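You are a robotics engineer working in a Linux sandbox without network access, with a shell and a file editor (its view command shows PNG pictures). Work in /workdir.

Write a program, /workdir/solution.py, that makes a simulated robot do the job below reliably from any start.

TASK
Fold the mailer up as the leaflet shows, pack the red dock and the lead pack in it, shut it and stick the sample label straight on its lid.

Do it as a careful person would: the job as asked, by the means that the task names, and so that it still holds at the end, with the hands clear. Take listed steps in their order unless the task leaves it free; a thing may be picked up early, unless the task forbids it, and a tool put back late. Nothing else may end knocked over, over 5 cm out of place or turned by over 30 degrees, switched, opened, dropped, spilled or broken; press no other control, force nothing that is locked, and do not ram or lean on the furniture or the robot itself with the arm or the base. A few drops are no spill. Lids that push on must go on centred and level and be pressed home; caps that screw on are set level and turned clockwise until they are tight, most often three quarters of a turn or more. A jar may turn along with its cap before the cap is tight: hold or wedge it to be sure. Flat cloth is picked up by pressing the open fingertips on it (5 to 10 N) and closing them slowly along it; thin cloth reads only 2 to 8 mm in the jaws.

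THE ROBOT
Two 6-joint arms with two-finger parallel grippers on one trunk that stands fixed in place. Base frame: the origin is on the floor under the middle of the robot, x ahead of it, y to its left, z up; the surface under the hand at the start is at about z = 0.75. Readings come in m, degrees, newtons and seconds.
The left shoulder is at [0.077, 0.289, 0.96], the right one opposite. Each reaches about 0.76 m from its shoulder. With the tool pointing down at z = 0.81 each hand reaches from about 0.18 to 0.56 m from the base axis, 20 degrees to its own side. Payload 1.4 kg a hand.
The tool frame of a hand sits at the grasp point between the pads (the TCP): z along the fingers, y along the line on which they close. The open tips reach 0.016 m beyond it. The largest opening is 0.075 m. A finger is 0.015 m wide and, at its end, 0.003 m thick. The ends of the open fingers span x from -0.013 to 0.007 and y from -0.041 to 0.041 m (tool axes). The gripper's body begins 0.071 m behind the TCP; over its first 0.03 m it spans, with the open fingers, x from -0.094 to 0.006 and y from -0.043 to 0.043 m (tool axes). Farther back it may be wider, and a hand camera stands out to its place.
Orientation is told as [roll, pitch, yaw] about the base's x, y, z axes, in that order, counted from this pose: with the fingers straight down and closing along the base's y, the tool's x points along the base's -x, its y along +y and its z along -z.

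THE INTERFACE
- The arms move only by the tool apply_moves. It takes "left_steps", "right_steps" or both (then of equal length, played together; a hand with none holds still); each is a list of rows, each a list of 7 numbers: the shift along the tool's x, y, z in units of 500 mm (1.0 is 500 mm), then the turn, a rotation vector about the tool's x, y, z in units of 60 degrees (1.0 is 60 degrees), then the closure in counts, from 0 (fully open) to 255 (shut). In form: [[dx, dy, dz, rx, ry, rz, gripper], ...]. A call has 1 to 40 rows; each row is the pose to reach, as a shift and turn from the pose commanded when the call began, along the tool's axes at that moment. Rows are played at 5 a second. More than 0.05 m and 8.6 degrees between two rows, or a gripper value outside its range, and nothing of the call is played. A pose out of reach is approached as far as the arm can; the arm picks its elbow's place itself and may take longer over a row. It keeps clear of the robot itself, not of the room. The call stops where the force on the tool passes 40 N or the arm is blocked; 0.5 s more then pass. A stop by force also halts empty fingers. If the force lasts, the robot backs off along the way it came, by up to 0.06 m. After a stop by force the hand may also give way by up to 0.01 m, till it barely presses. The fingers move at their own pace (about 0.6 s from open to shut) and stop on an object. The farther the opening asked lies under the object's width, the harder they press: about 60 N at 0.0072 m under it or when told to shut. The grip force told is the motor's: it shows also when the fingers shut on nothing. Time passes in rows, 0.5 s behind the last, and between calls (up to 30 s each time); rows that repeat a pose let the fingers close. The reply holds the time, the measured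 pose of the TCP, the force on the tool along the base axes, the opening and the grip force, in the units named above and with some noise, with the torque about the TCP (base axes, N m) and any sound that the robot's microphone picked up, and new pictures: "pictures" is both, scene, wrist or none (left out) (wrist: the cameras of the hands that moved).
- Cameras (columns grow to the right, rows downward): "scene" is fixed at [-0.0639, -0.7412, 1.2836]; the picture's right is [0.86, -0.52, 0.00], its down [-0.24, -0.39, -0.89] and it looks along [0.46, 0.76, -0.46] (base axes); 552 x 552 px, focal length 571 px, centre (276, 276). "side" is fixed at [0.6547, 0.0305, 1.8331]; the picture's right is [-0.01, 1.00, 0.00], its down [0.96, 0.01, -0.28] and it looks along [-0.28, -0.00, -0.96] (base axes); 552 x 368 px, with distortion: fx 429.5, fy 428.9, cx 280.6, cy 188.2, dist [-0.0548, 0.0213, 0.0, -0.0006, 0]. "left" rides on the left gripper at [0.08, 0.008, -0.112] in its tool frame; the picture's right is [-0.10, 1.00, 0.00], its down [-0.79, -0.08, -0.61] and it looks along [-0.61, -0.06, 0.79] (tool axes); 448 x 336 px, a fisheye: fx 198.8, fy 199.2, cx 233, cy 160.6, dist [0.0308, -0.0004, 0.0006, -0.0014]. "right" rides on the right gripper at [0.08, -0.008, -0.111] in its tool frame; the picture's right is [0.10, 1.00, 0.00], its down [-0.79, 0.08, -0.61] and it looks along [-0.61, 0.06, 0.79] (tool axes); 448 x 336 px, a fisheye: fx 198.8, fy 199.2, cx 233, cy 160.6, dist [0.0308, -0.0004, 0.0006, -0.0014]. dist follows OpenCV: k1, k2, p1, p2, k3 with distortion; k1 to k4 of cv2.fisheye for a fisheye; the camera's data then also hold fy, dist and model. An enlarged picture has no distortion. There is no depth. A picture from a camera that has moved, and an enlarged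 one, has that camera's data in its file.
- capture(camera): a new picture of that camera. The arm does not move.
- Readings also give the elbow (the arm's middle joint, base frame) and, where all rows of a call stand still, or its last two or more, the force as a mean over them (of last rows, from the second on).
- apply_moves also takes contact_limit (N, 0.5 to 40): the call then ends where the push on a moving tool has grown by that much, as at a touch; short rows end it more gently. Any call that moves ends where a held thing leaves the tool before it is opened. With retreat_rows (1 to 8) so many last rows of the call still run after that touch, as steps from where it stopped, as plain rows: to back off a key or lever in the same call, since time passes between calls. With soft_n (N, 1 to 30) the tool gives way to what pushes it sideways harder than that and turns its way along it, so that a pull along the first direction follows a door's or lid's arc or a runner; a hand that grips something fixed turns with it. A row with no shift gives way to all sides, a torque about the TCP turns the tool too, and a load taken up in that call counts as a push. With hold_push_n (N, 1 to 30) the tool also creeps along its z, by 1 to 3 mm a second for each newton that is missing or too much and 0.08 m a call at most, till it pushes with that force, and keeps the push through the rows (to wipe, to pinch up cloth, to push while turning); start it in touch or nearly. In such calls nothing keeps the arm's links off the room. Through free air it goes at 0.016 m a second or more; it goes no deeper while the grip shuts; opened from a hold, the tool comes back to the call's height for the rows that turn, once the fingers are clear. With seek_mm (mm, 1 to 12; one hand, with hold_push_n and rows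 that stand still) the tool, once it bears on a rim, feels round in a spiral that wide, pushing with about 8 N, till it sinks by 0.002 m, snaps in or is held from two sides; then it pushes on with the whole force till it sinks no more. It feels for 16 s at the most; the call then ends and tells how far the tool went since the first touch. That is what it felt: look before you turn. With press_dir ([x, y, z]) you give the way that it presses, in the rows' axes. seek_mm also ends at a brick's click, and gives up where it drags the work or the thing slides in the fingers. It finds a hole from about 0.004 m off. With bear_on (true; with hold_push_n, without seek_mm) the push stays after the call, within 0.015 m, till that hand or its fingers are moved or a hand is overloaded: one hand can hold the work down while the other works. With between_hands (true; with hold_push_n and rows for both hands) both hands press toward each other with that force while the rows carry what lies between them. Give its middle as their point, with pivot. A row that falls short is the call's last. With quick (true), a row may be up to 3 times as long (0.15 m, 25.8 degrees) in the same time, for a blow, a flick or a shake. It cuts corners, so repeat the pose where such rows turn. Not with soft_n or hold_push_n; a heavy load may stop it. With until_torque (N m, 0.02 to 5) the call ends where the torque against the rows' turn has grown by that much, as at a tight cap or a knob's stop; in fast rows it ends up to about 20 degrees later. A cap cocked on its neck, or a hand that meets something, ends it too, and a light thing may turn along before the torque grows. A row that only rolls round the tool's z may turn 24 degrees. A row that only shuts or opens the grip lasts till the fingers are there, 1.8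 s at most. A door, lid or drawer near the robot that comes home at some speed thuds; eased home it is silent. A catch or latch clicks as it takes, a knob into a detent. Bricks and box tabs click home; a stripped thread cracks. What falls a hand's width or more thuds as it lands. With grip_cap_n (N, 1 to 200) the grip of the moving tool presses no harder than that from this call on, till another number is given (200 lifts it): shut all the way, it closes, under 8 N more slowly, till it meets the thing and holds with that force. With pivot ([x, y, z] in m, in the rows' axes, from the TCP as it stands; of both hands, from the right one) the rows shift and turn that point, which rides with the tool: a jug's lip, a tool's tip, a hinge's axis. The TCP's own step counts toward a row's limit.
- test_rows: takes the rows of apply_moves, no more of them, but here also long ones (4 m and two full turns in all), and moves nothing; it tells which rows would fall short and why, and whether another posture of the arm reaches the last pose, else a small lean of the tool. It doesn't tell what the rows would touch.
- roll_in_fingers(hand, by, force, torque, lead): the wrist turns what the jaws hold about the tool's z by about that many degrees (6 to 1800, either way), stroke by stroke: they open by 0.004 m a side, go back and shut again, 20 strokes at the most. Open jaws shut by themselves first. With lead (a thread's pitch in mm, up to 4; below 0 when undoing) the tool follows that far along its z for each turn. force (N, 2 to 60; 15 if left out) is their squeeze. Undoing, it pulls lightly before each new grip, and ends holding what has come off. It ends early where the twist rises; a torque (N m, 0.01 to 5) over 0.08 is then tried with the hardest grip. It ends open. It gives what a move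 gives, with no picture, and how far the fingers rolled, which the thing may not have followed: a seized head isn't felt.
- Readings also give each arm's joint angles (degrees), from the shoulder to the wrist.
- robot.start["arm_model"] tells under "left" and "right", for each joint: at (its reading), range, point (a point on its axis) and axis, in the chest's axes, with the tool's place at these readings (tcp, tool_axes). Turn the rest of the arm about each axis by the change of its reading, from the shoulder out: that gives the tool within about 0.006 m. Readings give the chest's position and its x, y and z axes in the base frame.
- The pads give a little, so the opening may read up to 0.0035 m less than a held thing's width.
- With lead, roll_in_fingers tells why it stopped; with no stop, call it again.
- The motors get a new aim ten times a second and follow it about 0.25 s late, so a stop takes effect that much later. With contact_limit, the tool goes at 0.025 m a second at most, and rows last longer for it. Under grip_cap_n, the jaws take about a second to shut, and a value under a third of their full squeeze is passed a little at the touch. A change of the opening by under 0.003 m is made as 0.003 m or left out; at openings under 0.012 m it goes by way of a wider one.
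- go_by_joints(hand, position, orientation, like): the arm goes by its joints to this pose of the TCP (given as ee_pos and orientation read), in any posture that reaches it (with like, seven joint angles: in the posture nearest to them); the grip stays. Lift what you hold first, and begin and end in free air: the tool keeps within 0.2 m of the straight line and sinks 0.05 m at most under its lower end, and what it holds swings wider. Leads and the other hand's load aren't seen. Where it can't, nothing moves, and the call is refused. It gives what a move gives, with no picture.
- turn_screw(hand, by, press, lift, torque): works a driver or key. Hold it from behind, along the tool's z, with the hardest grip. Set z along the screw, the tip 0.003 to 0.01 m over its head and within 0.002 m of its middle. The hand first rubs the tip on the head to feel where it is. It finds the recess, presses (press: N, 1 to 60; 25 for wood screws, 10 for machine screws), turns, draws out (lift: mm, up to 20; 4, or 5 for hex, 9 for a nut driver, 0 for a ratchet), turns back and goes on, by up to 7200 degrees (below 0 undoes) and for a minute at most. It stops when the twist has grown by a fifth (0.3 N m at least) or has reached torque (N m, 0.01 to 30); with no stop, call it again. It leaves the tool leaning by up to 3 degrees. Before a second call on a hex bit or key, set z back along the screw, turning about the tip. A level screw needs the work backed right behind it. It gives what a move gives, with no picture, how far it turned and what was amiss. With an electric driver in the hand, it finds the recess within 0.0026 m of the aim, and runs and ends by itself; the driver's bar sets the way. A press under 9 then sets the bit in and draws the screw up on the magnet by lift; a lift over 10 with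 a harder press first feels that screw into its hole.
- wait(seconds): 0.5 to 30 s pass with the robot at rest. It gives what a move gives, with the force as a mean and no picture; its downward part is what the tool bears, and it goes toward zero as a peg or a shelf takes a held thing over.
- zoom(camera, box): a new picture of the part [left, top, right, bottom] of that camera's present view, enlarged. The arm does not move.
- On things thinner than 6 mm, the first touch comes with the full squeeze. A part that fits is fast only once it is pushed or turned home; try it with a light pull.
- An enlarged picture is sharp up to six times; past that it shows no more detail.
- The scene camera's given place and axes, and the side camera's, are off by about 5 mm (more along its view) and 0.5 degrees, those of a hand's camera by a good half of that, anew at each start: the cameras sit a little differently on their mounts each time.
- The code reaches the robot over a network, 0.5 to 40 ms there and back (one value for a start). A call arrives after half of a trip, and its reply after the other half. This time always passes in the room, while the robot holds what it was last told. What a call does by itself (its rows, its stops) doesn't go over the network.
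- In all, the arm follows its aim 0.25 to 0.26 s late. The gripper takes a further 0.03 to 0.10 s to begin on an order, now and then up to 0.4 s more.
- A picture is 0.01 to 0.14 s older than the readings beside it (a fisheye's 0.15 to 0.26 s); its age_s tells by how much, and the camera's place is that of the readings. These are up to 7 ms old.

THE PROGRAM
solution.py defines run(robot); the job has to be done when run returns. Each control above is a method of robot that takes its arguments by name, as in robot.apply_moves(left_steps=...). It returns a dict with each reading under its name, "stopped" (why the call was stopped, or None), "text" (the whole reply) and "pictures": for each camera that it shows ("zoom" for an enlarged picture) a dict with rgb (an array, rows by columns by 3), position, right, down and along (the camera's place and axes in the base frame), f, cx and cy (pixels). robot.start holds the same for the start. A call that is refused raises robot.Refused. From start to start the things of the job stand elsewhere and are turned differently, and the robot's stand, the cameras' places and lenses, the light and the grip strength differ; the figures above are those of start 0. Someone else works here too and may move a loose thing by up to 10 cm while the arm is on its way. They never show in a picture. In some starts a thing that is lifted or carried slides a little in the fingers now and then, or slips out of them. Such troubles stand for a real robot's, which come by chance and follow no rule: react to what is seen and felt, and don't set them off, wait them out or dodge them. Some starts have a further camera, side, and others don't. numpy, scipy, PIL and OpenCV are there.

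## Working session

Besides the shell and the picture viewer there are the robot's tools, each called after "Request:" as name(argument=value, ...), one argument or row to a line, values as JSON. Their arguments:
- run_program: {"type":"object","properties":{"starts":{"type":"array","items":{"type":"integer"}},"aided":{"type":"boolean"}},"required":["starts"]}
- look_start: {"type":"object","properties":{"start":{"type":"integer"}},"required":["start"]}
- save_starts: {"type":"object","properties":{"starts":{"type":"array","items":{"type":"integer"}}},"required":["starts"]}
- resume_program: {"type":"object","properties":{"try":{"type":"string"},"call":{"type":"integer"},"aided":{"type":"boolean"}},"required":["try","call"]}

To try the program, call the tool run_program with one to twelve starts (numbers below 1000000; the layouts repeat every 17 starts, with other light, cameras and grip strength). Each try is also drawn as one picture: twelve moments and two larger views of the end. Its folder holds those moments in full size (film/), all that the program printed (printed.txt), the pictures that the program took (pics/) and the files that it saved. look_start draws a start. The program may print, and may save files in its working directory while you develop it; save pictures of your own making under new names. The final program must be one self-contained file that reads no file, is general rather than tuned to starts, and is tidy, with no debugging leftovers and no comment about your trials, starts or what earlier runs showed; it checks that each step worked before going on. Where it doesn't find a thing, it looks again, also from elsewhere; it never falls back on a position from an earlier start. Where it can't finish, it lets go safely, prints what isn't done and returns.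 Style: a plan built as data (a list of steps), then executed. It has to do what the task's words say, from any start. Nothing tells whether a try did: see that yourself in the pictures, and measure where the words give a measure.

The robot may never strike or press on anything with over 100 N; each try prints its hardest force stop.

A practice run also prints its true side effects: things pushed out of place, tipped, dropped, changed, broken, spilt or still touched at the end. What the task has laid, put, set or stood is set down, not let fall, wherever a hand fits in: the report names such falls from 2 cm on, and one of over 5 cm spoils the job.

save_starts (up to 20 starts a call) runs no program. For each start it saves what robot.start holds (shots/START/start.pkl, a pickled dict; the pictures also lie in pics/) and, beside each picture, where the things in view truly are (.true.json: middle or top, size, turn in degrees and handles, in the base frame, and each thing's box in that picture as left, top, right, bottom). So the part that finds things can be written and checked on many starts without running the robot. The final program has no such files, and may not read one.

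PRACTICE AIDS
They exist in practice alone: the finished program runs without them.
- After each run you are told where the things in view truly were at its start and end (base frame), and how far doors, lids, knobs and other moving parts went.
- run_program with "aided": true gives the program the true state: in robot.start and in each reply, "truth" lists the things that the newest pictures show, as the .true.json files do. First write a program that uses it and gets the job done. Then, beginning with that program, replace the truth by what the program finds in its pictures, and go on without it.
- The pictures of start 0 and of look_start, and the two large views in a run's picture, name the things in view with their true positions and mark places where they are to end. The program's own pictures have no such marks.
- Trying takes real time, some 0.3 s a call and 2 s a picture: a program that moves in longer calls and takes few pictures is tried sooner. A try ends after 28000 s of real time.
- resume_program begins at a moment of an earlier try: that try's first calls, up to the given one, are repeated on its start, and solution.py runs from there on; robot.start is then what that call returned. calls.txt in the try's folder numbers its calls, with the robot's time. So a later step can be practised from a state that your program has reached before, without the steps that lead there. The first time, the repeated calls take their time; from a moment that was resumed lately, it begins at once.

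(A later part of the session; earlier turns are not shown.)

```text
truly, parts that move: mailer left front ear turns from 90 (shut) to 0 (open) degrees: -0 at the start, -19.2 to 150.3 on the way, 89.5 at the end; mailer left wall top turns from 90 (shut) to 0 (open) degrees: -0 at the start, -1.8 to 90.6 on the way, 90.3 at the end; mailer left outer wall turns from 90 (shut) to 0 (open) degrees: -0 at the start, -0 to 90.5 on the way, 89.6 at the end; mailer left inner wall turns from 90 (shut) to 0 (open) degrees: -0 at the start, -0 to 130.6 on the way, 89.1 at the end; mailer front wall turns from 90 (shut) to 0 (open) degrees: -0 at the start, -0 to 146.3 on the way, 89.4 at the end; mailer left back ear turns from 90 (shut) to 0 (open) degrees: -0 at the start, -27.7 to 144.2 on the way, 89.5 at the end; mailer back wall turns from 90 (shut) to 0 (open) degrees: 0 at the start, 0 to 150.1 on the way, 90.9 at the end; mailer right front ear turns from 90 (shut) to 0 (open) degrees: -0 at the start, -19.2 to 151.5 on the way, 89.5 at the end
While trying to raise the front wall: the right hand lost its way.
While trying to raise the front wall: a move fell short: out of reach.
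While trying to lift a wing: the right hand lost its way.
While trying to roll in the left wall: a move fell short: stopped in row 5 (left hand): the force on the tool passed its limit at 44 N (the readings are from after the stop); the commanded pose is now the measured one.

start 108: the program ran to its end; ended at 1502 s after 852 calls; force stops 0; side effects: none; picture: runs/100_start108/film.png
truly, at the start (base frame, m): mailer middle [0.362, 0.04, 0.751], turned -59.0 degrees; red dock middle [0.366, -0.193, 0.778], turned -153.0 degrees; mailer inside top [0.366, 0.042, 0.752], turned -59.0 degrees; lead pack middle [0.404, -0.278, 0.764], turned -159.0 degrees; sample label middle [0.334, 0.44, 0.825], turned -112.0 degrees; mailer left outer wall middle [0.304, 0.136, 0.751], turned to -0.0 degrees (shut 90.0, open 0.0); mailer left wall top middle [0.287, 0.166, 0.751], turned to -0.0 degrees (shut 90.0, open 0.0); mailer right front ear middle [0.345, -0.089, 0.751], turned to -0.0 degrees (shut 90.0, open 0.0); mailer left inner wall middle [0.269, 0.195, 0.751], turned to -0.0 degrees (shut 90.0, open 0.0); mailer left back ear middle [0.38, 0.168, 0.751], turned to 0.0 degrees (shut 90.0, open 0.0); mailer left front ear middle [0.241, 0.084, 0.751], turned to -0.0 degrees (shut 90.0, open 0.0); sample tray middle [0.384, -0.234, 0.756], turned -156.0 degrees; mailer back wall middle [0.434, 0.082, 0.751], turned to -0.0 degrees (shut 90.0, open 0.0); mailer front wall middle [0.292, -0.003, 0.751], turned to 0.0 degrees (shut 90.0, open 0.0); mailer right outer wall middle [0.421, -0.057, 0.751], turned to -0.0 degrees (shut 90.0, open 0.0); mailer right wall top middle [0.438, -0.087, 0.751], turned to -0.0 degrees (shut 90.0,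 open 0.0)
truly, at the end (base frame, m): mailer middle [0.375, 0.022, 0.751], turned -115.0 degrees; red dock middle [0.388, 0.05, 0.776], turned -119.0 degrees; mailer inside top [0.379, 0.02, 0.752], turned -115.0 degrees; sample label middle [0.363, 0.011, 0.814], turned -116.0 degrees; sample tray middle [0.384, -0.234, 0.756], turned -156.0 degrees; label feeder middle [0.374, 0.424, 0.787], turned -112.0 degrees; mailer left wall top middle [0.409, 0.093, 0.815], turned to 95.8 degrees (shut 90.0, open 0.0); mailer left front ear middle [0.383, 0.105, 0.782], turned to 89.5 degrees (shut 90.0, open 0.0); mailer left outer wall middle [0.41, 0.095, 0.783], turned to 89.6 degrees (shut 90.0, open 0.0); mailer left lid wing middle [0.407, 0.087, 0.789], turned to 89.3 degrees (shut 90.0, open 0.0); mailer left inner wall middle [0.408, 0.09, 0.783], turned to 83.5 degrees (shut 90.0, open 0.0); mailer right wall top middle [0.341, -0.049, 0.815], turned to 90.7 degrees (shut 90.0, open 0.0); mailer front wall middle [0.329, 0.044, 0.783], turned to 89.4 degrees (shut 90.0, open 0.0); mailer tuck flap middle [0.331, 0.043, 0.782], turned to 88.1 degrees (shut 90.0, open 0.0); mailer right back ear middle [0.367, -0.061, 0.781], turned to 89.5 degrees (shut 90.0, open 0.0); mailer right outer wall middle [0.34, -0.051, 0.783], turned to 89.6 degrees (shut 90.0, open 0.0)
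truly, parts that move: mailer left outer wall turns from 90 (shut) to 0 (open) degrees: -0 at the start, -0 to 93.2 on the way, 89.6 at the end; mailer left wall top turns from 90 (shut) to 0 (open) degrees: -0 at the start, -0.1 to 99.2 on the way, 95.8 at the end; mailer right front ear turns from 90 (shut) to 0 (open) degrees: -0 at the start, -7.2 to 155.6 on the way, 89.5 at the end; mailer left inner wall turns from 90 (shut) to 0 (open) degrees: -0 at the start, -0 to 130.5 on the way, 83.5 at the end; mailer left back ear turns from 90 (shut) to 0 (open) degrees: 0 at the start, -28.8 to 154 on the way, 89.5 at the end; mailer left front ear turns from 90 (shut) to 0 (open) degrees: -0 at the start, -7.2 to 147.8 on the way, 89.5 at the end; mailer back wall turns from 90 (shut) to 0 (open) degrees: -0 at the start, -0 to 150.7 on the way, 90.9 at the end; mailer front wall turns from 90 (shut) to 0 (open) degrees: 0 at the start, 0 to 141.6 on the way, 89.4 at the end
While trying to lift a wing: the left hand lost its way.
While trying to lift a wing: the left hand lost its way.
While trying to lift a wing: the left hand lost its way.
While trying to lift a wing: the left hand lost its way.
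While trying to pack the dock: the mailer is not as it was.

start 109: the program ran to its end; ended at 1216 s after 701 calls; force stops 0; side effects: none; picture: runs/100_start109/film.png
truly, at the start (base frame, m): mailer middle [0.453, 0.157, 0.751], turned -102.0 degrees; red dock middle [0.5, -0.262, 0.778], turned 32.0 degrees; mailer inside top [0.457, 0.157, 0.752], turned -102.0 degrees; lead pack middle [0.455, -0.181, 0.764], turned 26.0 degrees; sample label middle [0.46, 0.447, 0.825], turned -57.0 degrees; mailer front wall middle [0.372, 0.174, 0.751], turned to 0.0 degrees (shut 90.0, open 0.0); mailer left front ear middle [0.394, 0.272, 0.751], turned to -0.0 degrees (shut 90.0, open 0.0); mailer right front ear middle [0.353, 0.075, 0.751], turned to -0.0 degrees (shut 90.0, open 0.0); mailer left outer wall middle [0.476, 0.268, 0.751], turned to -0.0 degrees (shut 90.0, open 0.0); mailer right outer wall middle [0.43, 0.047, 0.751], turned to -0.0 degrees (shut 90.0, open 0.0); mailer left wall top middle [0.483, 0.302, 0.751], turned to -0.0 degrees (shut 90.0, open 0.0); mailer back wall middle [0.534, 0.141, 0.751], turned to -0.0 degrees (shut 90.0, open 0.0); mailer right wall top middle [0.423, 0.013, 0.751], turned to -0.0 degrees (shut 90.0, open 0.0); mailer left inner wall middle [0.489, 0.335, 0.751], turned to -0.0 degrees (shut 90.0, open 0.0); mailer left back ear middle [0.553, 0.24, 0.751], turned to 0.0 degrees (shut 90.0, open 0.0); mailer right inner wall middle [0.417, -0.02, 0.751], turned to -0.0 degrees (shut 90.0, open 0.0)
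truly, at the end (base frame, m): mailer middle [0.404, 0.038, 0.751], turned -82.0 degrees; red dock middle [0.407, 0.065, 0.776], turned 101.0 degrees; mailer inside top [0.408, 0.038, 0.752], turned -82.0 degrees; lead pack middle [0.412, 0.014, 0.762], turned 98.0 degrees; sample label middle [0.403, 0.016, 0.814], turned -82.0 degrees; mailer left wall top middle [0.393, 0.116, 0.815], turned to 89.9 degrees (shut 90.0, open 0.0); mailer left front ear middle [0.365, 0.112, 0.782], turned to 89.5 degrees (shut 90.0, open 0.0); mailer left outer wall middle [0.393, 0.118, 0.783], turned to 89.6 degrees (shut 90.0, open 0.0); mailer left inner wall middle [0.394, 0.113, 0.784], turned to 89.5 degrees (shut 90.0, open 0.0); mailer left lid wing middle [0.395, 0.107, 0.789], turned to 97.0 degrees (shut 90.0, open 0.0); mailer left back ear middle [0.421, 0.119, 0.781], turned to 89.5 degrees (shut 90.0, open 0.0); sample tray middle [0.478, -0.223, 0.756], turned 29.0 degrees; mailer lid middle [0.404, 0.038, 0.813], turned to 91.5 degrees (shut 90.0, open 0.0); mailer right wall top middle [0.414, -0.04, 0.815], turned to 95.0 degrees (shut 90.0, open 0.0); mailer front wall middle [0.353, 0.031, 0.783], turned to 89.4 degrees (shut 90.0, open 0.0); mailer tuck flap middle [0.355, 0.031, 0.782], turned to 88.1 degrees (shut 90.0, open 0.0)
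truly, parts that move: mailer front wall turns from 90 (shut) to 0 (open) degrees: 0 at the start, 0 to 141.4 on the way, 89.4 at the end; mailer left front ear turns from 90 (shut) to 0 (open) degrees: -0 at the start, -6.8 to 146.8 on the way, 89.5 at the end; mailer right front ear turns from 90 (shut) to 0 (open) degrees: -0 at the start, -6.8 to 152.9 on the way, 89.5 at the end; mailer left outer wall turns from 90 (shut) to 0 (open) degrees: -0 at the start, -0 to 92.2 on the way, 89.6 at the end; mailer right outer wall turns from 90 (shut) to 0 (open) degrees: -0 at the start, -0 to 90.4 on the way, 89.6 at the end; mailer left wall top turns from 90 (shut) to 0 (open) degrees: -0 at the start, -1.6 to 90.6 on the way, 89.9 at the end; mailer back wall turns from 90 (shut) to 0 (open) degrees: -0 at the start, -0 to 154.3 on the way, 90.9 at the end; mailer right wall top turns from 90 (shut) to 0 (open) degrees: -0 at the start, -1.6 to 96.3 on the way, 95 at the end
While trying to kink the right flap: the right hand lost its way.

start 110: the program ran to its end; ended at 1166 s after 642 calls; force stops 0; side effects: none; picture: runs/100_start110/film.png
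truly, at the start (base frame, m): mailer middle [0.282, -0.112, 0.751], turned -110.0 degrees; red dock middle [0.355, -0.444, 0.778], turned 68.0 degrees; mailer inside top [0.285, -0.113, 0.752], turned -110.0 degrees; lead pack middle [0.271, -0.404, 0.764], turned 62.0 degrees; sample label middle [0.439, 0.223, 0.825], turned -112.0 degrees; mailer left front ear middle [0.239, 0.01, 0.751], turned to -0.0 degrees (shut 90.0, open 0.0); mailer left outer wall middle [0.32, -0.005, 0.751], turned to -0.0 degrees (shut 90.0, open 0.0); mailer left wall top middle [0.331, 0.027, 0.751], turned to -0.0 degrees (shut 90.0, open 0.0); sample tray middle [0.315, -0.424, 0.756], turned 65.0 degrees; mailer front wall middle [0.204, -0.084, 0.751], turned to 0.0 degrees (shut 90.0, open 0.0); mailer left inner wall middle [0.342, 0.059, 0.751], turned to -0.0 degrees (shut 90.0, open 0.0); mailer right inner wall middle [0.221, -0.282, 0.751], turned to -0.0 degrees (shut 90.0, open 0.0); mailer right back ear middle [0.324, -0.234, 0.751], turned to 0.0 degrees (shut 90.0, open 0.0); mailer right wall top middle [0.232, -0.25, 0.751], turned to -0.0 degrees (shut 90.0, open 0.0); mailer left back ear middle [0.392, -0.044, 0.751], turned to 0.0 degrees (shut 90.0, open 0.0); mailer right lid wing middle [0.405, -0.258, 0.751], turned to 0.0 degrees (shut 90.0, open 0.0)
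truly, at the end (base frame, m): mailer middle [0.394, -0.05, 0.751], turned -85.0 degrees; red dock middle [0.355, -0.444, 0.778], turned 68.0 degrees; mailer inside top [0.398, -0.05, 0.752], turned -85.0 degrees; lead pack middle [0.271, -0.404, 0.764], turned 62.0 degrees; sample label middle [0.439, 0.223, 0.825], turned -112.0 degrees; mailer right front ear middle [0.372, -0.133, 0.782], turned to 84.9 degrees (shut 90.0, open 0.0); mailer right inner wall middle [0.411, -0.23, 0.752], turned to 0.6 degrees (shut 90.0, open 0.0); mailer right wall top middle [0.408, -0.197, 0.752], turned to 0.5 degrees (shut 90.0, open 0.0); sample tray middle [0.315, -0.424, 0.756], turned 65.0 degrees; mailer right outer wall middle [0.405, -0.163, 0.751], turned to 0.5 degrees (shut 90.0, open 0.0); mailer right back ear middle [0.436, -0.124, 0.785], turned to 93.9 degrees (shut 90.0, open 0.0); mailer right lid wing middle [0.506, -0.132, 0.847], turned to 35.8 degrees (shut 90.0, open 0.0); label feeder middle [0.479, 0.207, 0.787], turned -112.0 degrees; mailer front wall middle [0.343, -0.055, 0.783], turned to 88.9 degrees (shut 90.0, open 0.0); mailer left wall top middle [0.383, 0.071, 0.803], turned to 20.1 degrees (shut 90.0, open 0.0); mailer left inner wall middle [0.386, 0.046, 0.823], turned to 74.1 degrees (shut 90.0, open 0.0)
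truly, parts that move: mailer left front ear turns from 90 (shut) to 0 (open) degrees: -0 at the start, -27.4 to 147.2 on the way, 87.7 at the end; mailer left outer wall turns from 90 (shut) to 0 (open) degrees: -0 at the start, -0 to 91.6 on the way, 51.3 at the end; mailer left wall top turns from 90 (shut) to 0 (open) degrees: -0 at the start, -0.7 to 73.8 on the way, 20.1 at the end; mailer front wall turns from 90 (shut) to 0 (open) degrees: 0 at the start, 0 to 149.1 on the way, 88.9 at the end; mailer left inner wall turns from 90 (shut) to 0 (open) degrees: -0 at the start, -0 to 128.6 on the way, 74.1 at the end; mailer right inner wall turns from 90 (shut) to 0 (open) degrees: -0 at the start, -0.1 to 0.6 on the way, 0.6 at the end; mailer right back ear turns from 90 (shut) to 0 (open) degrees: 0 at the start, -22.5 to 156.8 on the way, 93.9 at the end; mailer right wall top turns from 90 (shut) to 0 (open) degrees: -0 at the start, -0.1 to 0.9 on the way, 0.5 at the end
While trying to roll in the left wall: a move fell short: out of reach.
While trying to roll in the left wall: the left hand lost its way.
While trying to roll in the left wall: the left hand lost its way.
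While trying to roll in the left wall: the left hand lost its way.
While trying to roll in the left wall: the left hand lost its way.
While trying to roll in the left wall: the left hand lost its way.
While trying to roll in the left wall: the left hand lost its way.
Stopped: no try to roll in the left wall worked. Not done: roll in the left wall, kink the right flap, straighten the front wall, straighten the back wall, roll in the right wall, bend the tuck, bend the left wing, crease the left wing, bend the right wing, crease the right wing, place the mailer for packing, pack the pack, pack the dock, place the mailer for the label, stand the lid up, shut the lid, stick the label on, press the label down.

start 112: the program ran to its end; ended at 1452 s after 812 calls; force stops 0; side effects: none; picture: runs/100_start112/film.png
truly, at the start (base frame, m): mailer middle [0.288, 0.114, 0.751], turned -62.0 degrees; red dock middle [0.484, -0.221, 0.778], turned 28.0 degrees; mailer inside top [0.291, 0.116, 0.752], turned -62.0 degrees; lead pack middle [0.445, -0.137, 0.764], turned 22.0 degrees; sample label middle [0.218, 0.475, 0.825], turned -91.0 degrees; mailer left lid wing middle [0.389, 0.277, 0.751], turned to 0.0 degrees (shut 90.0, open 0.0); mailer right inner wall middle [0.373, -0.046, 0.751], turned to -0.0 degrees (shut 90.0, open 0.0); mailer right wall top middle [0.357, -0.016, 0.751], turned to -0.0 degrees (shut 90.0, open 0.0); mailer left back ear middle [0.312, 0.241, 0.751], turned to 0.0 degrees (shut 90.0, open 0.0); mailer right front ear middle [0.264, -0.013, 0.751], turned to -0.0 degrees (shut 90.0, open 0.0); mailer right outer wall middle [0.341, 0.014, 0.751], turned to -0.0 degrees (shut 90.0, open 0.0); mailer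 lid middle [0.434, 0.191, 0.751], turned to -0.0 degrees (shut 90.0, open 0.0); label feeder middle [0.261, 0.474, 0.787], turned -91.0 degrees; mailer left wall top middle [0.219, 0.244, 0.751], turned to -0.0 degrees (shut 90.0, open 0.0); mailer left outer wall middle [0.235, 0.214, 0.751], turned to -0.0 degrees (shut 90.0, open 0.0); mailer left inner wall middle [0.203, 0.273, 0.751], turned to -0.0 degrees (shut 90.0, open 0.0)
truly, at the end (base frame, m): mailer middle [0.363, 0.001, 0.751], turned -117.0 degrees; red dock middle [0.377, 0.024, 0.776], turned 62.0 degrees; mailer inside top [0.367, -0.001, 0.752], turned -117.0 degrees; lead pack middle [0.353, -0.02, 0.762], turned 59.0 degrees; sample label middle [0.346, -0.009, 0.814], turned -118.0 degrees; mailer right wall top middle [0.327, -0.069, 0.815], turned to 91.6 degrees (shut 90.0, open 0.0); label feeder middle [0.261, 0.474, 0.787], turned -91.0 degrees; mailer right outer wall middle [0.326, -0.071, 0.783], turned to 89.6 degrees (shut 90.0, open 0.0); mailer left wall top middle [0.399, 0.071, 0.815], turned to 95.9 degrees (shut 90.0, open 0.0); mailer right inner wall middle [0.328, -0.066, 0.784], turned to 87.7 degrees (shut 90.0, open 0.0); mailer right lid wing middle [0.332, -0.061, 0.789], turned to 96.9 degrees (shut 90.0, open 0.0); mailer left front ear middle [0.374, 0.084, 0.781], turned to 89.5 degrees (shut 90.0, open 0.0); sample tray middle [0.465, -0.18, 0.756], turned 25.0 degrees; mailer right front ear middle [0.301, -0.055, 0.781], turned to 89.5 degrees (shut 90.0, open 0.0); mailer left outer wall middle [0.4, 0.073, 0.783], turned to 89.6 degrees (shut 90.0, open 0.0); mailer left lid wing middle [0.397, 0.066, 0.789], turned to 89.2 degrees (shut 90.0, open 0.0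)
truly, parts that move: mailer left lid wing turns from 90 (shut) to 0 (open) degrees: 0 at the start, 0 to 164.3 on the way, 89.2 at the end; mailer right inner wall turns from 90 (shut) to 0 (open) degrees: -0 at the start, -0 to 140 on the way, 87.7 at the end; mailer right wall top turns from 90 (shut) to 0 (open) degrees: -0 at the start, -2.1 to 91.9 on the way, 91.6 at the end; mailer left back ear turns from 90 (shut) to 0 (open) degrees: 0 at the start, -39.4 to 152.2 on the way, 89.5 at the end; mailer right front ear turns from 90 (shut) to 0 (open) degrees: -0 at the start, -11.8 to 150.5 on the way, 89.5 at the end; mailer right outer wall turns from 90 (shut) to 0 (open) degrees: -0 at the start, -0 to 90.4 on the way, 89.6 at the end; mailer lid turns from 90 (shut) to 0 (open) degrees: -0 at the start, -98.2 to 91.5 on the way, 91.5 at the end; mailer left wall top turns from 90 (shut) to 0 (open) degrees: -0 at the start, -1.6 to 99.2 on the way, 95.9 at the end
While trying to kink the right flap: the right hand lost its way.
While trying to pack the pack: the mailer is not as it was.

start 113: the program ran to its end; ended at 844 s after 453 calls; force stops 0; side effects: none; picture: runs/100_start113/film.png
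truly, at the start (base frame, m): mailer middle [0.299, -0.054, 0.751], turned -118.0 degrees; red dock middle [0.29, -0.374, 0.778], turned -72.0 degrees; mailer inside top [0.303, -0.056, 0.752], turned -118.0 degrees; lead pack middle [0.38, -0.35, 0.764], turned -78.0 degrees; sample label middle [0.424, 0.238, 0.825], turned -80.0 degrees; mailer left front ear middle [0.276, 0.073, 0.751], turned to -0.0 degrees (shut 90.0, open 0.0); mailer front wall middle [0.227, -0.015, 0.751], turned to 0.0 degrees (shut 90.0, open 0.0); mailer left outer wall middle [0.353, 0.045, 0.751], turned to -0.0 degrees (shut 90.0, open 0.0); mailer left wall top middle [0.369, 0.075, 0.751], turned to -0.0 degrees (shut 90.0, open 0.0); mailer left inner wall middle [0.385, 0.105, 0.751], turned to -0.0 degrees (shut 90.0, open 0.0); mailer right back ear middle [0.323, -0.182, 0.751], turned to 0.0 degrees (shut 90.0, open 0.0); mailer left back ear middle [0.419, -0.004, 0.751], turned to 0.0 degrees (shut 90.0, open 0.0); mailer right inner wall middle [0.214, -0.214, 0.751], turned to -0.0 degrees (shut 90.0, open 0.0); mailer right front ear middle [0.18, -0.105, 0.751], turned to -0.0 degrees (shut 90.0, open 0.0); mailer back wall middle [0.373, -0.094, 0.751], turned to -0.0 degrees (shut 90.0, open 0.0); mailer right wall top middle [0.23, -0.184, 0.751], turned to -0.0 degrees (shut 90.0, open 0.0)
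truly, at the end (base frame, m): mailer middle [0.383, -0.054, 0.751], turned -82.0 degrees; red dock middle [0.29, -0.374, 0.778], turned -72.0 degrees; mailer inside top [0.387, -0.054, 0.752], turned -82.0 degrees; lead pack middle [0.38, -0.35, 0.764], turned -78.0 degrees; sample label middle [0.424, 0.238, 0.825], turned -80.0 degrees; sample tray middle [0.333, -0.362, 0.756], turned -75.0 degrees; mailer right front ear middle [0.364, -0.137, 0.782], turned to 88.8 degrees (shut 90.0, open 0.0); mailer right inner wall middle [0.408, -0.234, 0.751], turned to 0.0 degrees (shut 90.0, open 0.0); mailer right wall top middle [0.404, -0.2, 0.751], turned to 0.0 degrees (shut 90.0, open 0.0); label feeder middle [0.467, 0.246, 0.787], turned -80.0 degrees; mailer right outer wall middle [0.399, -0.166, 0.751], turned to 0.1 degrees (shut 90.0, open 0.0); mailer right back ear middle [0.428, -0.128, 0.785], turned to 89.4 degrees (shut 90.0, open 0.0); mailer left inner wall middle [0.359, 0.124, 0.759], turned to 14.6 degrees (shut 90.0, open 0.0); mailer right lid wing middle [0.498, -0.13, 0.847], turned to 40.3 degrees (shut 90.0, open 0.0); mailer front wall middle [0.331, -0.062, 0.783], turned to 87.3 degrees (shut 90.0, open 0.0); mailer left wall top middle [0.363, 0.091, 0.751], turned to -0.3 degrees (shut 90.0, open 0.0)
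truly, parts that move: mailer left front ear turns from 90 (shut) to 0 (open) degrees: -0 at the start, -25 to 150.6 on the way, 89.2 at the end; mailer front wall turns from 90 (shut) to 0 (open) degrees: 0 at the start, 0 to 148.3 on the way, 87.3 at the end; mailer left outer wall turns from 90 (shut) to 0 (open) degrees: -0 at the start, -0 to 0.2 on the way, 0.2 at the end; mailer left wall top turns from 90 (shut) to 0 (open) degrees: -0 at the start, -0.4 to 14.1 on the way, -0.3 at the end; mailer left inner wall turns from 90 (shut) to 0 (open) degrees: -0 at the start, -0 to 42.9 on the way, 14.6 at the end; mailer right back ear turns from 90 (shut) to 0 (open) degrees: 0 at the start, -27.6 to 150.8 on the way, 89.4 at the end; mailer left back ear turns from 90 (shut) to 0 (open) degrees: 0 at the start, -27.6 to 150.5 on the way, 88.8 at the end; mailer right inner wall turns from 90 (shut) to 0 (open) degrees: -0 at the start, -0 to -0 on the way, 0 at the end
While trying to raise the front wall: the left hand lost its way.
While trying to roll in the left wall: there is no room for both hands.
While trying to roll in the left wall: there is no room for both hands.
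While trying to roll in the left wall: there is no room for both hands.
While trying to roll in the left wall: there is no room for both hands.
While trying to roll in the left wall: there is no room for both hands.
While trying to roll in the left wall: there is no room for both hands.
While trying to roll in the left wall: there is no room for both hands.
Stopped: no try to roll in the left wall worked. Not done: roll in the left wall, kink the right flap, straighten the front wall, straighten the back wall, roll in the right wall, bend the tuck, bend the left wing, crease the left wing, bend the right wing, crease the right wing, place the mailer for packing, pack the pack, pack the dock, place the mailer for the label, stand the lid up, shut the lid, stick the label on, press the label down.

start 114: the program ran to its end; ended at 1225 s after 687 calls; force stops 0; side effects: none; picture: runs/100_start114/film.png
truly, at the start (base frame, m): mailer middle [0.405, 0.094, 0.751], turned -108.0 degrees; red dock middle [0.565, -0.184, 0.778], turned 82.0 degrees; mailer inside top [0.409, 0.093, 0.752], turned -108.0 degrees; lead pack middle [0.474, -0.165, 0.764], turned 76.0 degrees; sample label middle [0.412, 0.49, 0.825], turned -84.0 degrees; mailer left front ear middle [0.36, 0.215, 0.751], turned to -0.0 degrees (shut 90.0, open 0.0); mailer front wall middle [0.327, 0.12, 0.751], turned to 0.0 degrees (shut 90.0, open 0.0); mailer left outer wall middle [0.441, 0.201, 0.751], turned to -0.0 degrees (shut 90.0, open 0.0); mailer left wall top middle [0.451, 0.234, 0.751], turned to -0.0 degrees (shut 90.0, open 0.0); mailer left inner wall middle [0.462, 0.266, 0.751], turned to -0.0 degrees (shut 90.0, open 0.0); mailer left back ear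 middle [0.514, 0.164, 0.751], turned to 0.0 degrees (shut 90.0, open 0.0); mailer right front ear middle [0.297, 0.024, 0.751], turned to -0.0 degrees (shut 90.0, open 0.0); mailer back wall middle [0.484, 0.068, 0.751], turned to -0.0 degrees (shut 90.0, open 0.0); mailer right outer wall middle [0.37, -0.014, 0.751], turned to -0.0 degrees (shut 90.0, open 0.0); mailer right wall top middle [0.359, -0.046, 0.751], turned to -0.0 degrees (shut 90.0, open 0.0); mailer right back ear middle [0.451, -0.027, 0.751], turned to 0.0 degrees (shut 90.0, open 0.0)
truly, at the end (base frame, m): mailer middle [0.387, 0.004, 0.751], turned -87.0 degrees; red dock middle [0.392, 0.03, 0.776], turned 95.0 degrees; mailer inside top [0.391, 0.004, 0.752], turned -87.0 degrees; lead pack middle [0.39, -0.022, 0.762], turned 92.0 degrees; sample label middle [0.387, -0.016, 0.814], turned -87.0 degrees; mailer right wall top middle [0.391, -0.075, 0.815], turned to 91.3 degrees (shut 90.0, open 0.0); mailer right front ear middle [0.362, -0.076, 0.782], turned to 89.5 degrees (shut 90.0, open 0.0); mailer left wall top middle [0.383, 0.082, 0.815], turned to 95.0 degrees (shut 90.0, open 0.0); mailer right outer wall middle [0.391, -0.077, 0.783], turned to 89.6 degrees (shut 90.0, open 0.0); mailer right inner wall middle [0.391, -0.072, 0.784], turned to 88.0 degrees (shut 90.0, open 0.0); mailer right lid wing middle [0.391, -0.067, 0.789], turned to 93.7 degrees (shut 90.0, open 0.0); mailer left front ear middle [0.354, 0.081, 0.782], turned to 89.5 degrees (shut 90.0, open 0.0); mailer left outer wall middle [0.383, 0.085, 0.783], turned to 89.6 degrees (shut 90.0, open 0.0); mailer right back ear middle [0.419, -0.073, 0.781], turned to 89.5 degrees (shut 90.0, open 0.0); mailer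 left inner wall middle [0.383, 0.08, 0.783], turned to 84.4 degrees (shut 90.0, open 0.0); mailer left lid wing middle [0.384, 0.074, 0.789], turned to 96.1 degrees (shut 90.0, open 0.0)
truly, parts that move: mailer left front ear turns from 90 (shut) to 0 (open) degrees: -0 at the start, -27.7 to 149.1 on the way, 89.5 at the end; mailer front wall turns from 90 (shut) to 0 (open) degrees: 0 at the start, 0 to 150.3 on the way, 89.4 at the end; mailer left outer wall turns from 90 (shut) to 0 (open) degrees: -0 at the start, -0 to 90.4 on the way, 89.6 at the end; mailer left wall top turns from 90 (shut) to 0 (open) degrees: -0 at the start, -0 to 96.3 on the way, 95 at the end; mailer left inner wall turns from 90 (shut) to 0 (open) degrees: -0 at the start, -0 to 131 on the way, 84.4 at the end; mailer left back ear turns from 90 (shut) to 0 (open) degrees: 0 at the start, -28.9 to 142 on the way, 90 at the end; mailer right front ear turns from 90 (shut) to 0 (open) degrees: -0 at the start, -27.7 to 152.9 on the way, 89.5 at the end; mailer back wall turns from 90 (shut) to 0 (open) degrees: -0 at the start, -0 to 150.7 on the way, 90.9 at the end

start 117: the program ran to its end; ended at 1390 s after 851 calls; force stops 1, the hardest at 40 N; side effects: none; picture: runs/100_start117/film.png
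truly, at the start (base frame, m): mailer middle [0.344, 0.068, 0.751], turned -74.0 degrees; red dock middle [0.565, -0.26, 0.778], turned 112.0 degrees; mailer inside top [0.347, 0.069, 0.752], turned -74.0 degrees; lead pack middle [0.477, -0.291, 0.764], turned 106.0 degrees; sample label middle [0.384, 0.352, 0.825], turned -101.0 degrees; mailer left outer wall middle [0.312, 0.177, 0.751], turned to -0.0 degrees (shut 90.0, open 0.0); mailer left back ear middle [0.394, 0.187, 0.751], turned to 0.0 degrees (shut 90.0, open 0.0); mailer left wall top middle [0.303, 0.21, 0.751], turned to -0.0 degrees (shut 90.0, open 0.0); mailer left inner wall middle [0.294, 0.242, 0.751], turned to -0.0 degrees (shut 90.0, open 0.0); mailer back wall middle [0.423, 0.091, 0.751], turned to -0.0 degrees (shut 90.0, open 0.0); mailer left front ear middle [0.238, 0.143, 0.751], turned to -0.0 degrees (shut 90.0, open 0.0); mailer left lid wing middle [0.476, 0.206, 0.751], turned to 0.0 degrees (shut 90.0, open 0.0); label feeder middle [0.426, 0.344, 0.787], turned -101.0 degrees; mailer front wall middle [0.264, 0.045, 0.751], turned to 0.0 degrees (shut 90.0, open 0.0); mailer lid middle [0.502, 0.114, 0.751], turned to -0.0 degrees (shut 90.0, open 0.0); mailer right front ear middle [0.293, -0.051, 0.751], turned to -0.0 degrees (shut 90.0, open 0.0)
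truly, at the end (base frame, m): sample label middle [0.342, 0.354, 0.773], turned -101.0 degrees; label feeder middle [0.426, 0.344, 0.787], turned -101.0 degrees; mailer right wall top middle [0.383, -0.105, 0.815], turned to 90.9 degrees (shut 90.0, open 0.0); mailer right front ear middle [0.354, -0.106, 0.782], turned to 89.5 degrees (shut 90.0, open 0.0); mailer right outer wall middle [0.383, -0.107, 0.783], turned to 89.6 degrees (shut 90.0, open 0.0); mailer right inner wall middle [0.383, -0.102, 0.784], turned to 88.5 degrees (shut 90.0, open 0.0); mailer right lid wing middle [0.383, -0.096, 0.789], turned to 96.9 degrees (shut 90.0, open 0.0); mailer left wall top middle [0.379, 0.052, 0.815], turned to 95.2 degrees (shut 90.0, open 0.0); mailer left front ear middle [0.35, 0.051, 0.782], turned to 89.5 degrees (shut 90.0, open 0.0); mailer left outer wall middle [0.378, 0.055, 0.783], turned to 89.6 degrees (shut 90.0, open 0.0); mailer left inner wall middle [0.379, 0.049, 0.783], turned to 84.2 degrees (shut 90.0, open 0.0); mailer left lid wing middle [0.379, 0.043, 0.789], turned to 98.0 degrees (shut 90.0, open 0.0); mailer lid middle [0.381, -0.026, 0.813], turned to 91.5 degrees (shut 90.0, open 0.0); sample tray middle [0.523, -0.275, 0.756], turned 109.0 degrees; mailer front wall middle [0.329, -0.028, 0.783], turned to 89.4 degrees (shut 90.0, open 0.0); mailer tuck flap middle [0.331, -0.028, 0.782], turned to 88.1 degrees (shut 90.0, open 0.0)
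truly, parts that move: mailer left outer wall turns from 90 (shut) to 0 (open) degrees: -0 at the start, -0 to 93.3 on the way, 89.6 at the end; mailer left back ear turns from 90 (shut) to 0 (open) degrees: 0 at the start, -50.4 to 151.6 on the way, 89.5 at the end; mailer left wall top turns from 90 (shut) to 0 (open) degrees: -0 at the start, -0.1 to 96.3 on the way, 95.2 at the end; mailer left inner wall turns from 90 (shut) to 0 (open) degrees: -0 at the start, -0.1 to 131.2 on the way, 84.2 at the end; mailer back wall turns from 90 (shut) to 0 (open) degrees: -0 at the start, -0 to 155.5 on the way, 90.9 at the end; mailer left front ear turns from 90 (shut) to 0 (open) degrees: -0 at the start, -10.5 to 154.7 on the way, 89.5 at the end; mailer left lid wing turns from 90 (shut) to 0 (open) degrees: 0 at the start, 0 to 165.5 on the way, 98 at the end; mailer front wall turns from 90 (shut) to 0 (open) degrees: 0 at the start, 0 to 143.2 on the way, 89.4 at the end
While trying to raise the front wall: the right hand lost its way.
While trying to raise the front wall: the right hand lost its way.
While trying to lift a wing: the left hand lost its way.
While trying to raise the back wall: there is no room for both hands.
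While trying to raise the back wall: there is no room for both hands.
While trying to raise the back wall: there is no room for both hands.
While trying to raise the back wall: there is no room for both hands.
While trying to raise the back wall: there is no room for both hands.
While trying to bend the tuck: the mailer is not as it was.
While trying to bend the tuck: the mailer is not as it was.
While trying to stick the label on: a move fell short: stopped in row 2 (left hand): the force on the tool passed its limit at 40 N (the readings are from after the stop); the commanded pose is now the measured one.
While trying to stick the label on: the label is not to be seen.
Stopped: no try to stick the label on worked. Not done: stick the label on, press the label down.

start 120: the program ran to its end; ended at 1228 s after 717 calls; force stops 0; side effects: none; picture: runs/100_start120/film.png
truly, at the start (base frame, m): mailer middle [0.475, 0.033, 0.751], turned -146.0 degrees; red dock middle [0.434, -0.323, 0.778], turned 87.0 degrees; mailer inside top [0.477, 0.03, 0.752], turned -146.0 degrees; lead pack middle [0.342, -0.313, 0.764], turned 81.0 degrees; sample label middle [0.56, 0.38, 0.825], turned -138.0 degrees; mailer right front ear middle [0.346, 0.045, 0.751], turned to -0.0 degrees (shut 90.0, open 0.0); mailer front wall middle [0.429, 0.102, 0.751], turned to 0.0 degrees (shut 90.0, open 0.0); mailer right outer wall middle [0.381, -0.03, 0.751], turned to -0.0 degrees (shut 90.0, open 0.0); mailer right wall top middle [0.352, -0.049, 0.751], turned to -0.0 degrees (shut 90.0, open 0.0); mailer right inner wall middle [0.324, -0.067, 0.751], turned to -0.0 degrees (shut 90.0, open 0.0); mailer left front ear middle [0.513, 0.157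, 0.751], turned to -0.0 degrees (shut 90.0, open 0.0); mailer right back ear middle [0.436, -0.09, 0.751], turned to 0.0 degrees (shut 90.0, open 0.0); sample tray middle [0.39, -0.318, 0.756], turned 84.0 degrees; mailer back wall middle [0.521, -0.036, 0.751], turned to -0.0 degrees (shut 90.0, open 0.0); mailer left outer wall middle [0.568, 0.096, 0.751], turned to -0.0 degrees (shut 90.0, open 0.0); mailer left wall top middle [0.597, 0.115, 0.751], turned to -0.0 degrees (shut 90.0, open 0.0)
truly, at the end (base frame, m): sample label middle [0.429, -0.046, 0.814], turned -119.0 degrees; sample tray middle [0.39, -0.318, 0.756], turned 84.0 degrees; mailer right wall top middle [0.395, -0.097, 0.815], turned to 90.7 degrees (shut 90.0, open 0.0); mailer right outer wall middle [0.394, -0.099, 0.783], turned to 89.6 degrees (shut 90.0, open 0.0); mailer right inner wall middle [0.397, -0.094, 0.784], turned to 88.7 degrees (shut 90.0, open 0.0); mailer right front ear middle [0.37, -0.083, 0.782], turned to 89.5 degrees (shut 90.0, open 0.0); mailer right lid wing middle [0.4, -0.089, 0.789], turned to 96.9 degrees (shut 90.0, open 0.0); mailer lid middle [0.434, -0.029, 0.813], turned to 91.5 degrees (shut 90.0, open 0.0); mailer back wall middle [0.478, -0.053, 0.783], turned to 90.9 degrees (shut 90.0, open 0.0); mailer front wall middle [0.389, -0.003, 0.783], turned to 89.4 degrees (shut 90.0, open 0.0); mailer tuck flap middle [0.391, -0.004, 0.782], turned to 88.1 degrees (shut 90.0, open 0.0); mailer left front ear middle [0.448, 0.054, 0.782], turned to 89.5 degrees (shut 90.0, open 0.0); mailer left wall top middle [0.473, 0.04, 0.815], turned to 94.9 degrees (shut 90.0, open 0.0); mailer left outer wall middle [0.474, 0.042, 0.783], turned to 89.6 degrees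 (shut 90.0, open 0.0); mailer left lid wing middle [0.469, 0.032, 0.789], turned to 97.9 degrees (shut 90.0, open 0.0); mailer left inner wall middle [0.471, 0.038, 0.783], turned to 84.5 degrees (shut 90.0, open 0.0)
truly, parts that move: mailer right front ear turns from 90 (shut) to 0 (open) degrees: -0 at the start, -12.7 to 153.6 on the way, 89.5 at the end; mailer front wall turns from 90 (shut) to 0 (open) degrees: 0 at the start, 0 to 144.3 on the way, 89.4 at the end; mailer right outer wall turns from 90 (shut) to 0 (open) degrees: -0 at the start, -0 to 90.4 on the way, 89.6 at the end; mailer right wall top turns from 90 (shut) to 0 (open) degrees: -0 at the start, -0 to 91 on the way, 90.7 at the end; mailer right inner wall turns from 90 (shut) to 0 (open) degrees: -0 at the start, -0 to 139.8 on the way, 88.7 at the end; mailer left front ear turns from 90 (shut) to 0 (open) degrees: -0 at the start, -12.7 to 145.7 on the way, 89.5 at the end; mailer right back ear turns from 90 (shut) to 0 (open) degrees: 0 at the start, -47.4 to 145.4 on the way, 89.5 at the end; mailer back wall turns from 90 (shut) to 0 (open) degrees: -0 at the start, -0.1 to 154.8 on the way, 90.9 at the end
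While trying to raise the front wall: the left hand lost its way.
While trying to bend the tuck: the mailer is not as it was.

start 121: the program ran to its end; ended at 1368 s after 771 calls; force stops 0; side effects: none; picture: runs/100_start121/film.png
truly, at the start (base frame, m): mailer middle [0.443, -0.197, 0.751], turned -73.0 degrees; red dock middle [0.367, -0.479, 0.778], turned 34.0 degrees; mailer inside top [0.447, -0.195, 0.752], turned -73.0 degrees; lead pack middle [0.319, -0.4, 0.764], turned 28.0 degrees; sample label middle [0.545, 0.189, 0.825], turned -109.0 degrees; mailer right front ear middle [0.395, -0.317, 0.751], turned to -0.0 degrees (shut 90.0, open 0.0); sample tray middle [0.344, -0.441, 0.756], turned 31.0 degrees; mailer left inner wall middle [0.391, -0.023, 0.751], turned to -0.0 degrees (shut 90.0, open 0.0); mailer front wall middle [0.364, -0.221, 0.751], turned to 0.0 degrees (shut 90.0, open 0.0); mailer right outer wall middle [0.476, -0.305, 0.751], turned to -0.0 degrees (shut 90.0, open 0.0); mailer right wall top middle [0.486, -0.338, 0.751], turned to -0.0 degrees (shut 90.0, open 0.0); mailer left front ear middle [0.336, -0.124, 0.751], turned to -0.0 degrees (shut 90.0, open 0.0); mailer left wall top middle [0.401, -0.056, 0.751], turned to -0.0 degrees (shut 90.0, open 0.0); mailer right inner wall middle [0.496, -0.37, 0.751], turned to -0.0 degrees (shut 90.0, open 0.0); mailer left outer wall middle [0.411, -0.088, 0.751], turned to -0.0 degrees (shut 90.0, open 0.0); mailer right back ear middle [0.55, -0.269, 0.751], turned to 0.0 degrees (shut 90.0, open 0.0)
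truly, at the end (base frame, m): mailer middle [0.383, -0.035, 0.751], turned -93.0 degrees; red dock middle [0.387, -0.01, 0.776], turned 88.0 degrees; mailer inside top [0.387, -0.035, 0.752], turned -93.0 degrees; lead pack middle [0.38, -0.06, 0.762], turned 87.0 degrees; sample label middle [0.38, -0.054, 0.814], turned -93.0 degrees; mailer right wall top middle [0.379, -0.114, 0.815], turned to 90.6 degrees (shut 90.0, open 0.0); mailer right front ear middle [0.35, -0.112, 0.782], turned to 89.5 degrees (shut 90.0, open 0.0); mailer right outer wall middle [0.378, -0.116, 0.783], turned to 89.6 degrees (shut 90.0, open 0.0); mailer right inner wall middle [0.379, -0.111, 0.784], turned to 88.8 degrees (shut 90.0, open 0.0); mailer right lid wing middle [0.38, -0.104, 0.789], turned to 97.5 degrees (shut 90.0, open 0.0); sample tray middle [0.344, -0.441, 0.756], turned 31.0 degrees; mailer right back ear middle [0.407, -0.115, 0.781], turned to 89.5 degrees (shut 90.0, open 0.0); mailer left wall top middle [0.388, 0.044, 0.815], turned to 94.9 degrees (shut 90.0, open 0.0); mailer lid middle [0.383, -0.035, 0.813], turned to 91.5 degrees (shut 90.0, open 0.0); mailer left front ear middle [0.359, 0.045, 0.782], turned to 89.5 degrees (shut 90.0, open 0.0); mailer front wall middle [0.332, -0.032, 0.783], turned to 89.4 degrees (shut 90.0, open 0.0)
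truly, parts that move: mailer right front ear turns from 90 (shut) to 0 (open) degrees: -0 at the start, -8.8 to 151.5 on the way, 89.5 at the end; mailer left inner wall turns from 90 (shut) to 0 (open) degrees: -0 at the start, -0 to 132.2 on the way, 84.4 at the end; mailer front wall turns from 90 (shut) to 0 (open) degrees: 0 at the start, 0 to 142.4 on the way, 89.4 at the end; mailer right outer wall turns from 90 (shut) to 0 (open) degrees: -0 at the start, -0 to 90.4 on the way, 89.6 at the end; mailer right wall top turns from 90 (shut) to 0 (open) degrees: -0 at the start, -1.6 to 91 on the way, 90.6 at the end; mailer left front ear turns from 90 (shut) to 0 (open) degrees: -0 at the start, -8.8 to 150.8 on the way, 89.5 at the end; mailer left wall top turns from 90 (shut) to 0 (open) degrees: -0 at the start, -0 to 96.3 on the way, 94.9 at the end; mailer right inner wall turns from 90 (shut) to 0 (open) degrees: -0 at the start, -0 to 139.5 on the way, 88.8 at the end
While trying to fold in the left back ear: there is no room for both hands.
While trying to fold in the left back ear: there is no room for both hands.
While trying to fold in the left back ear: there is no room for both hands.
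```

```bash
cd /workdir && ls && wc -l src/*.py && ls runs 2>/dev/null | tail -30; cat sum.sh
```

```text
__pycache__
dr.sh
dry.py
ears.py
ed.py
ends.py
exp
film.py
final.py
last.sh
lids.py
mk.sh
mont.py
old
pic.py
pics
rolls.py
runs
shots
solution.py
src
st.py
start0
sum.sh
unused.py
v
   129 src/a_geom.py
   107 src/b_kin.py
    78 src/c_cam.py
   136 src/d_blank.py
    90 src/e_room.py
   285 src/f_rig.py
   107 src/g_acalib.py
   312 src/g_track.py
   210 src/g_zsurvey.py
   185 src/h_stroke.py
   486 src/i_fold.py
   113 src/j_lid.py
   134 src/k_pack.py
   187 src/l_label.py
   135 src/p_plan.py
  2694 total
093_start86
094_start86
095_start86
096_start86
097_start86
098_start100
098_start102
098_start103
098_start104
098_start92
098_start93
098_start94
098_start95
098_start96
098_start97
098_start98
098_start99
099_start92
100_start105
100_start106
100_start107
100_start108
100_start109
100_start110
100_start112
100_start113
100_start114
100_start117
100_start120
100_start121
#!/bin/bash
# sum.sh RUNPREFIX [n] : short form of the logs
for d in /workdir/runs/$1*; do echo "--- ${d##*/}"; grep -v '^    \|^   plan\|^   near\|^   place\|^  File\|^  key\|^why\|stops so far\|^fixed' $d/log.txt | python3 -c "
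import sys,re
s='';old={}
for l in sys.stdin:
    l=l.rstrip()
    if l.startswith('##'): s=l[3:].replace('the ','');continue
    if l.startswith('=='):
        out=[]
        for w in l.split()[1:]:
            m=re.match(r'(\w+)=(-?\d+)(\(.*\))?',w)
            if m:
                v=int(m[2])
                if abs(v-old.get(m[1],0))<3 and (not m[3] or '?' in m[3]): continue
                old[m[1]]=v
            out.append(w)
        print(s,*out)
    elif l: print(l)
" | tail -${2:-40} | cut -c1-170; done
```

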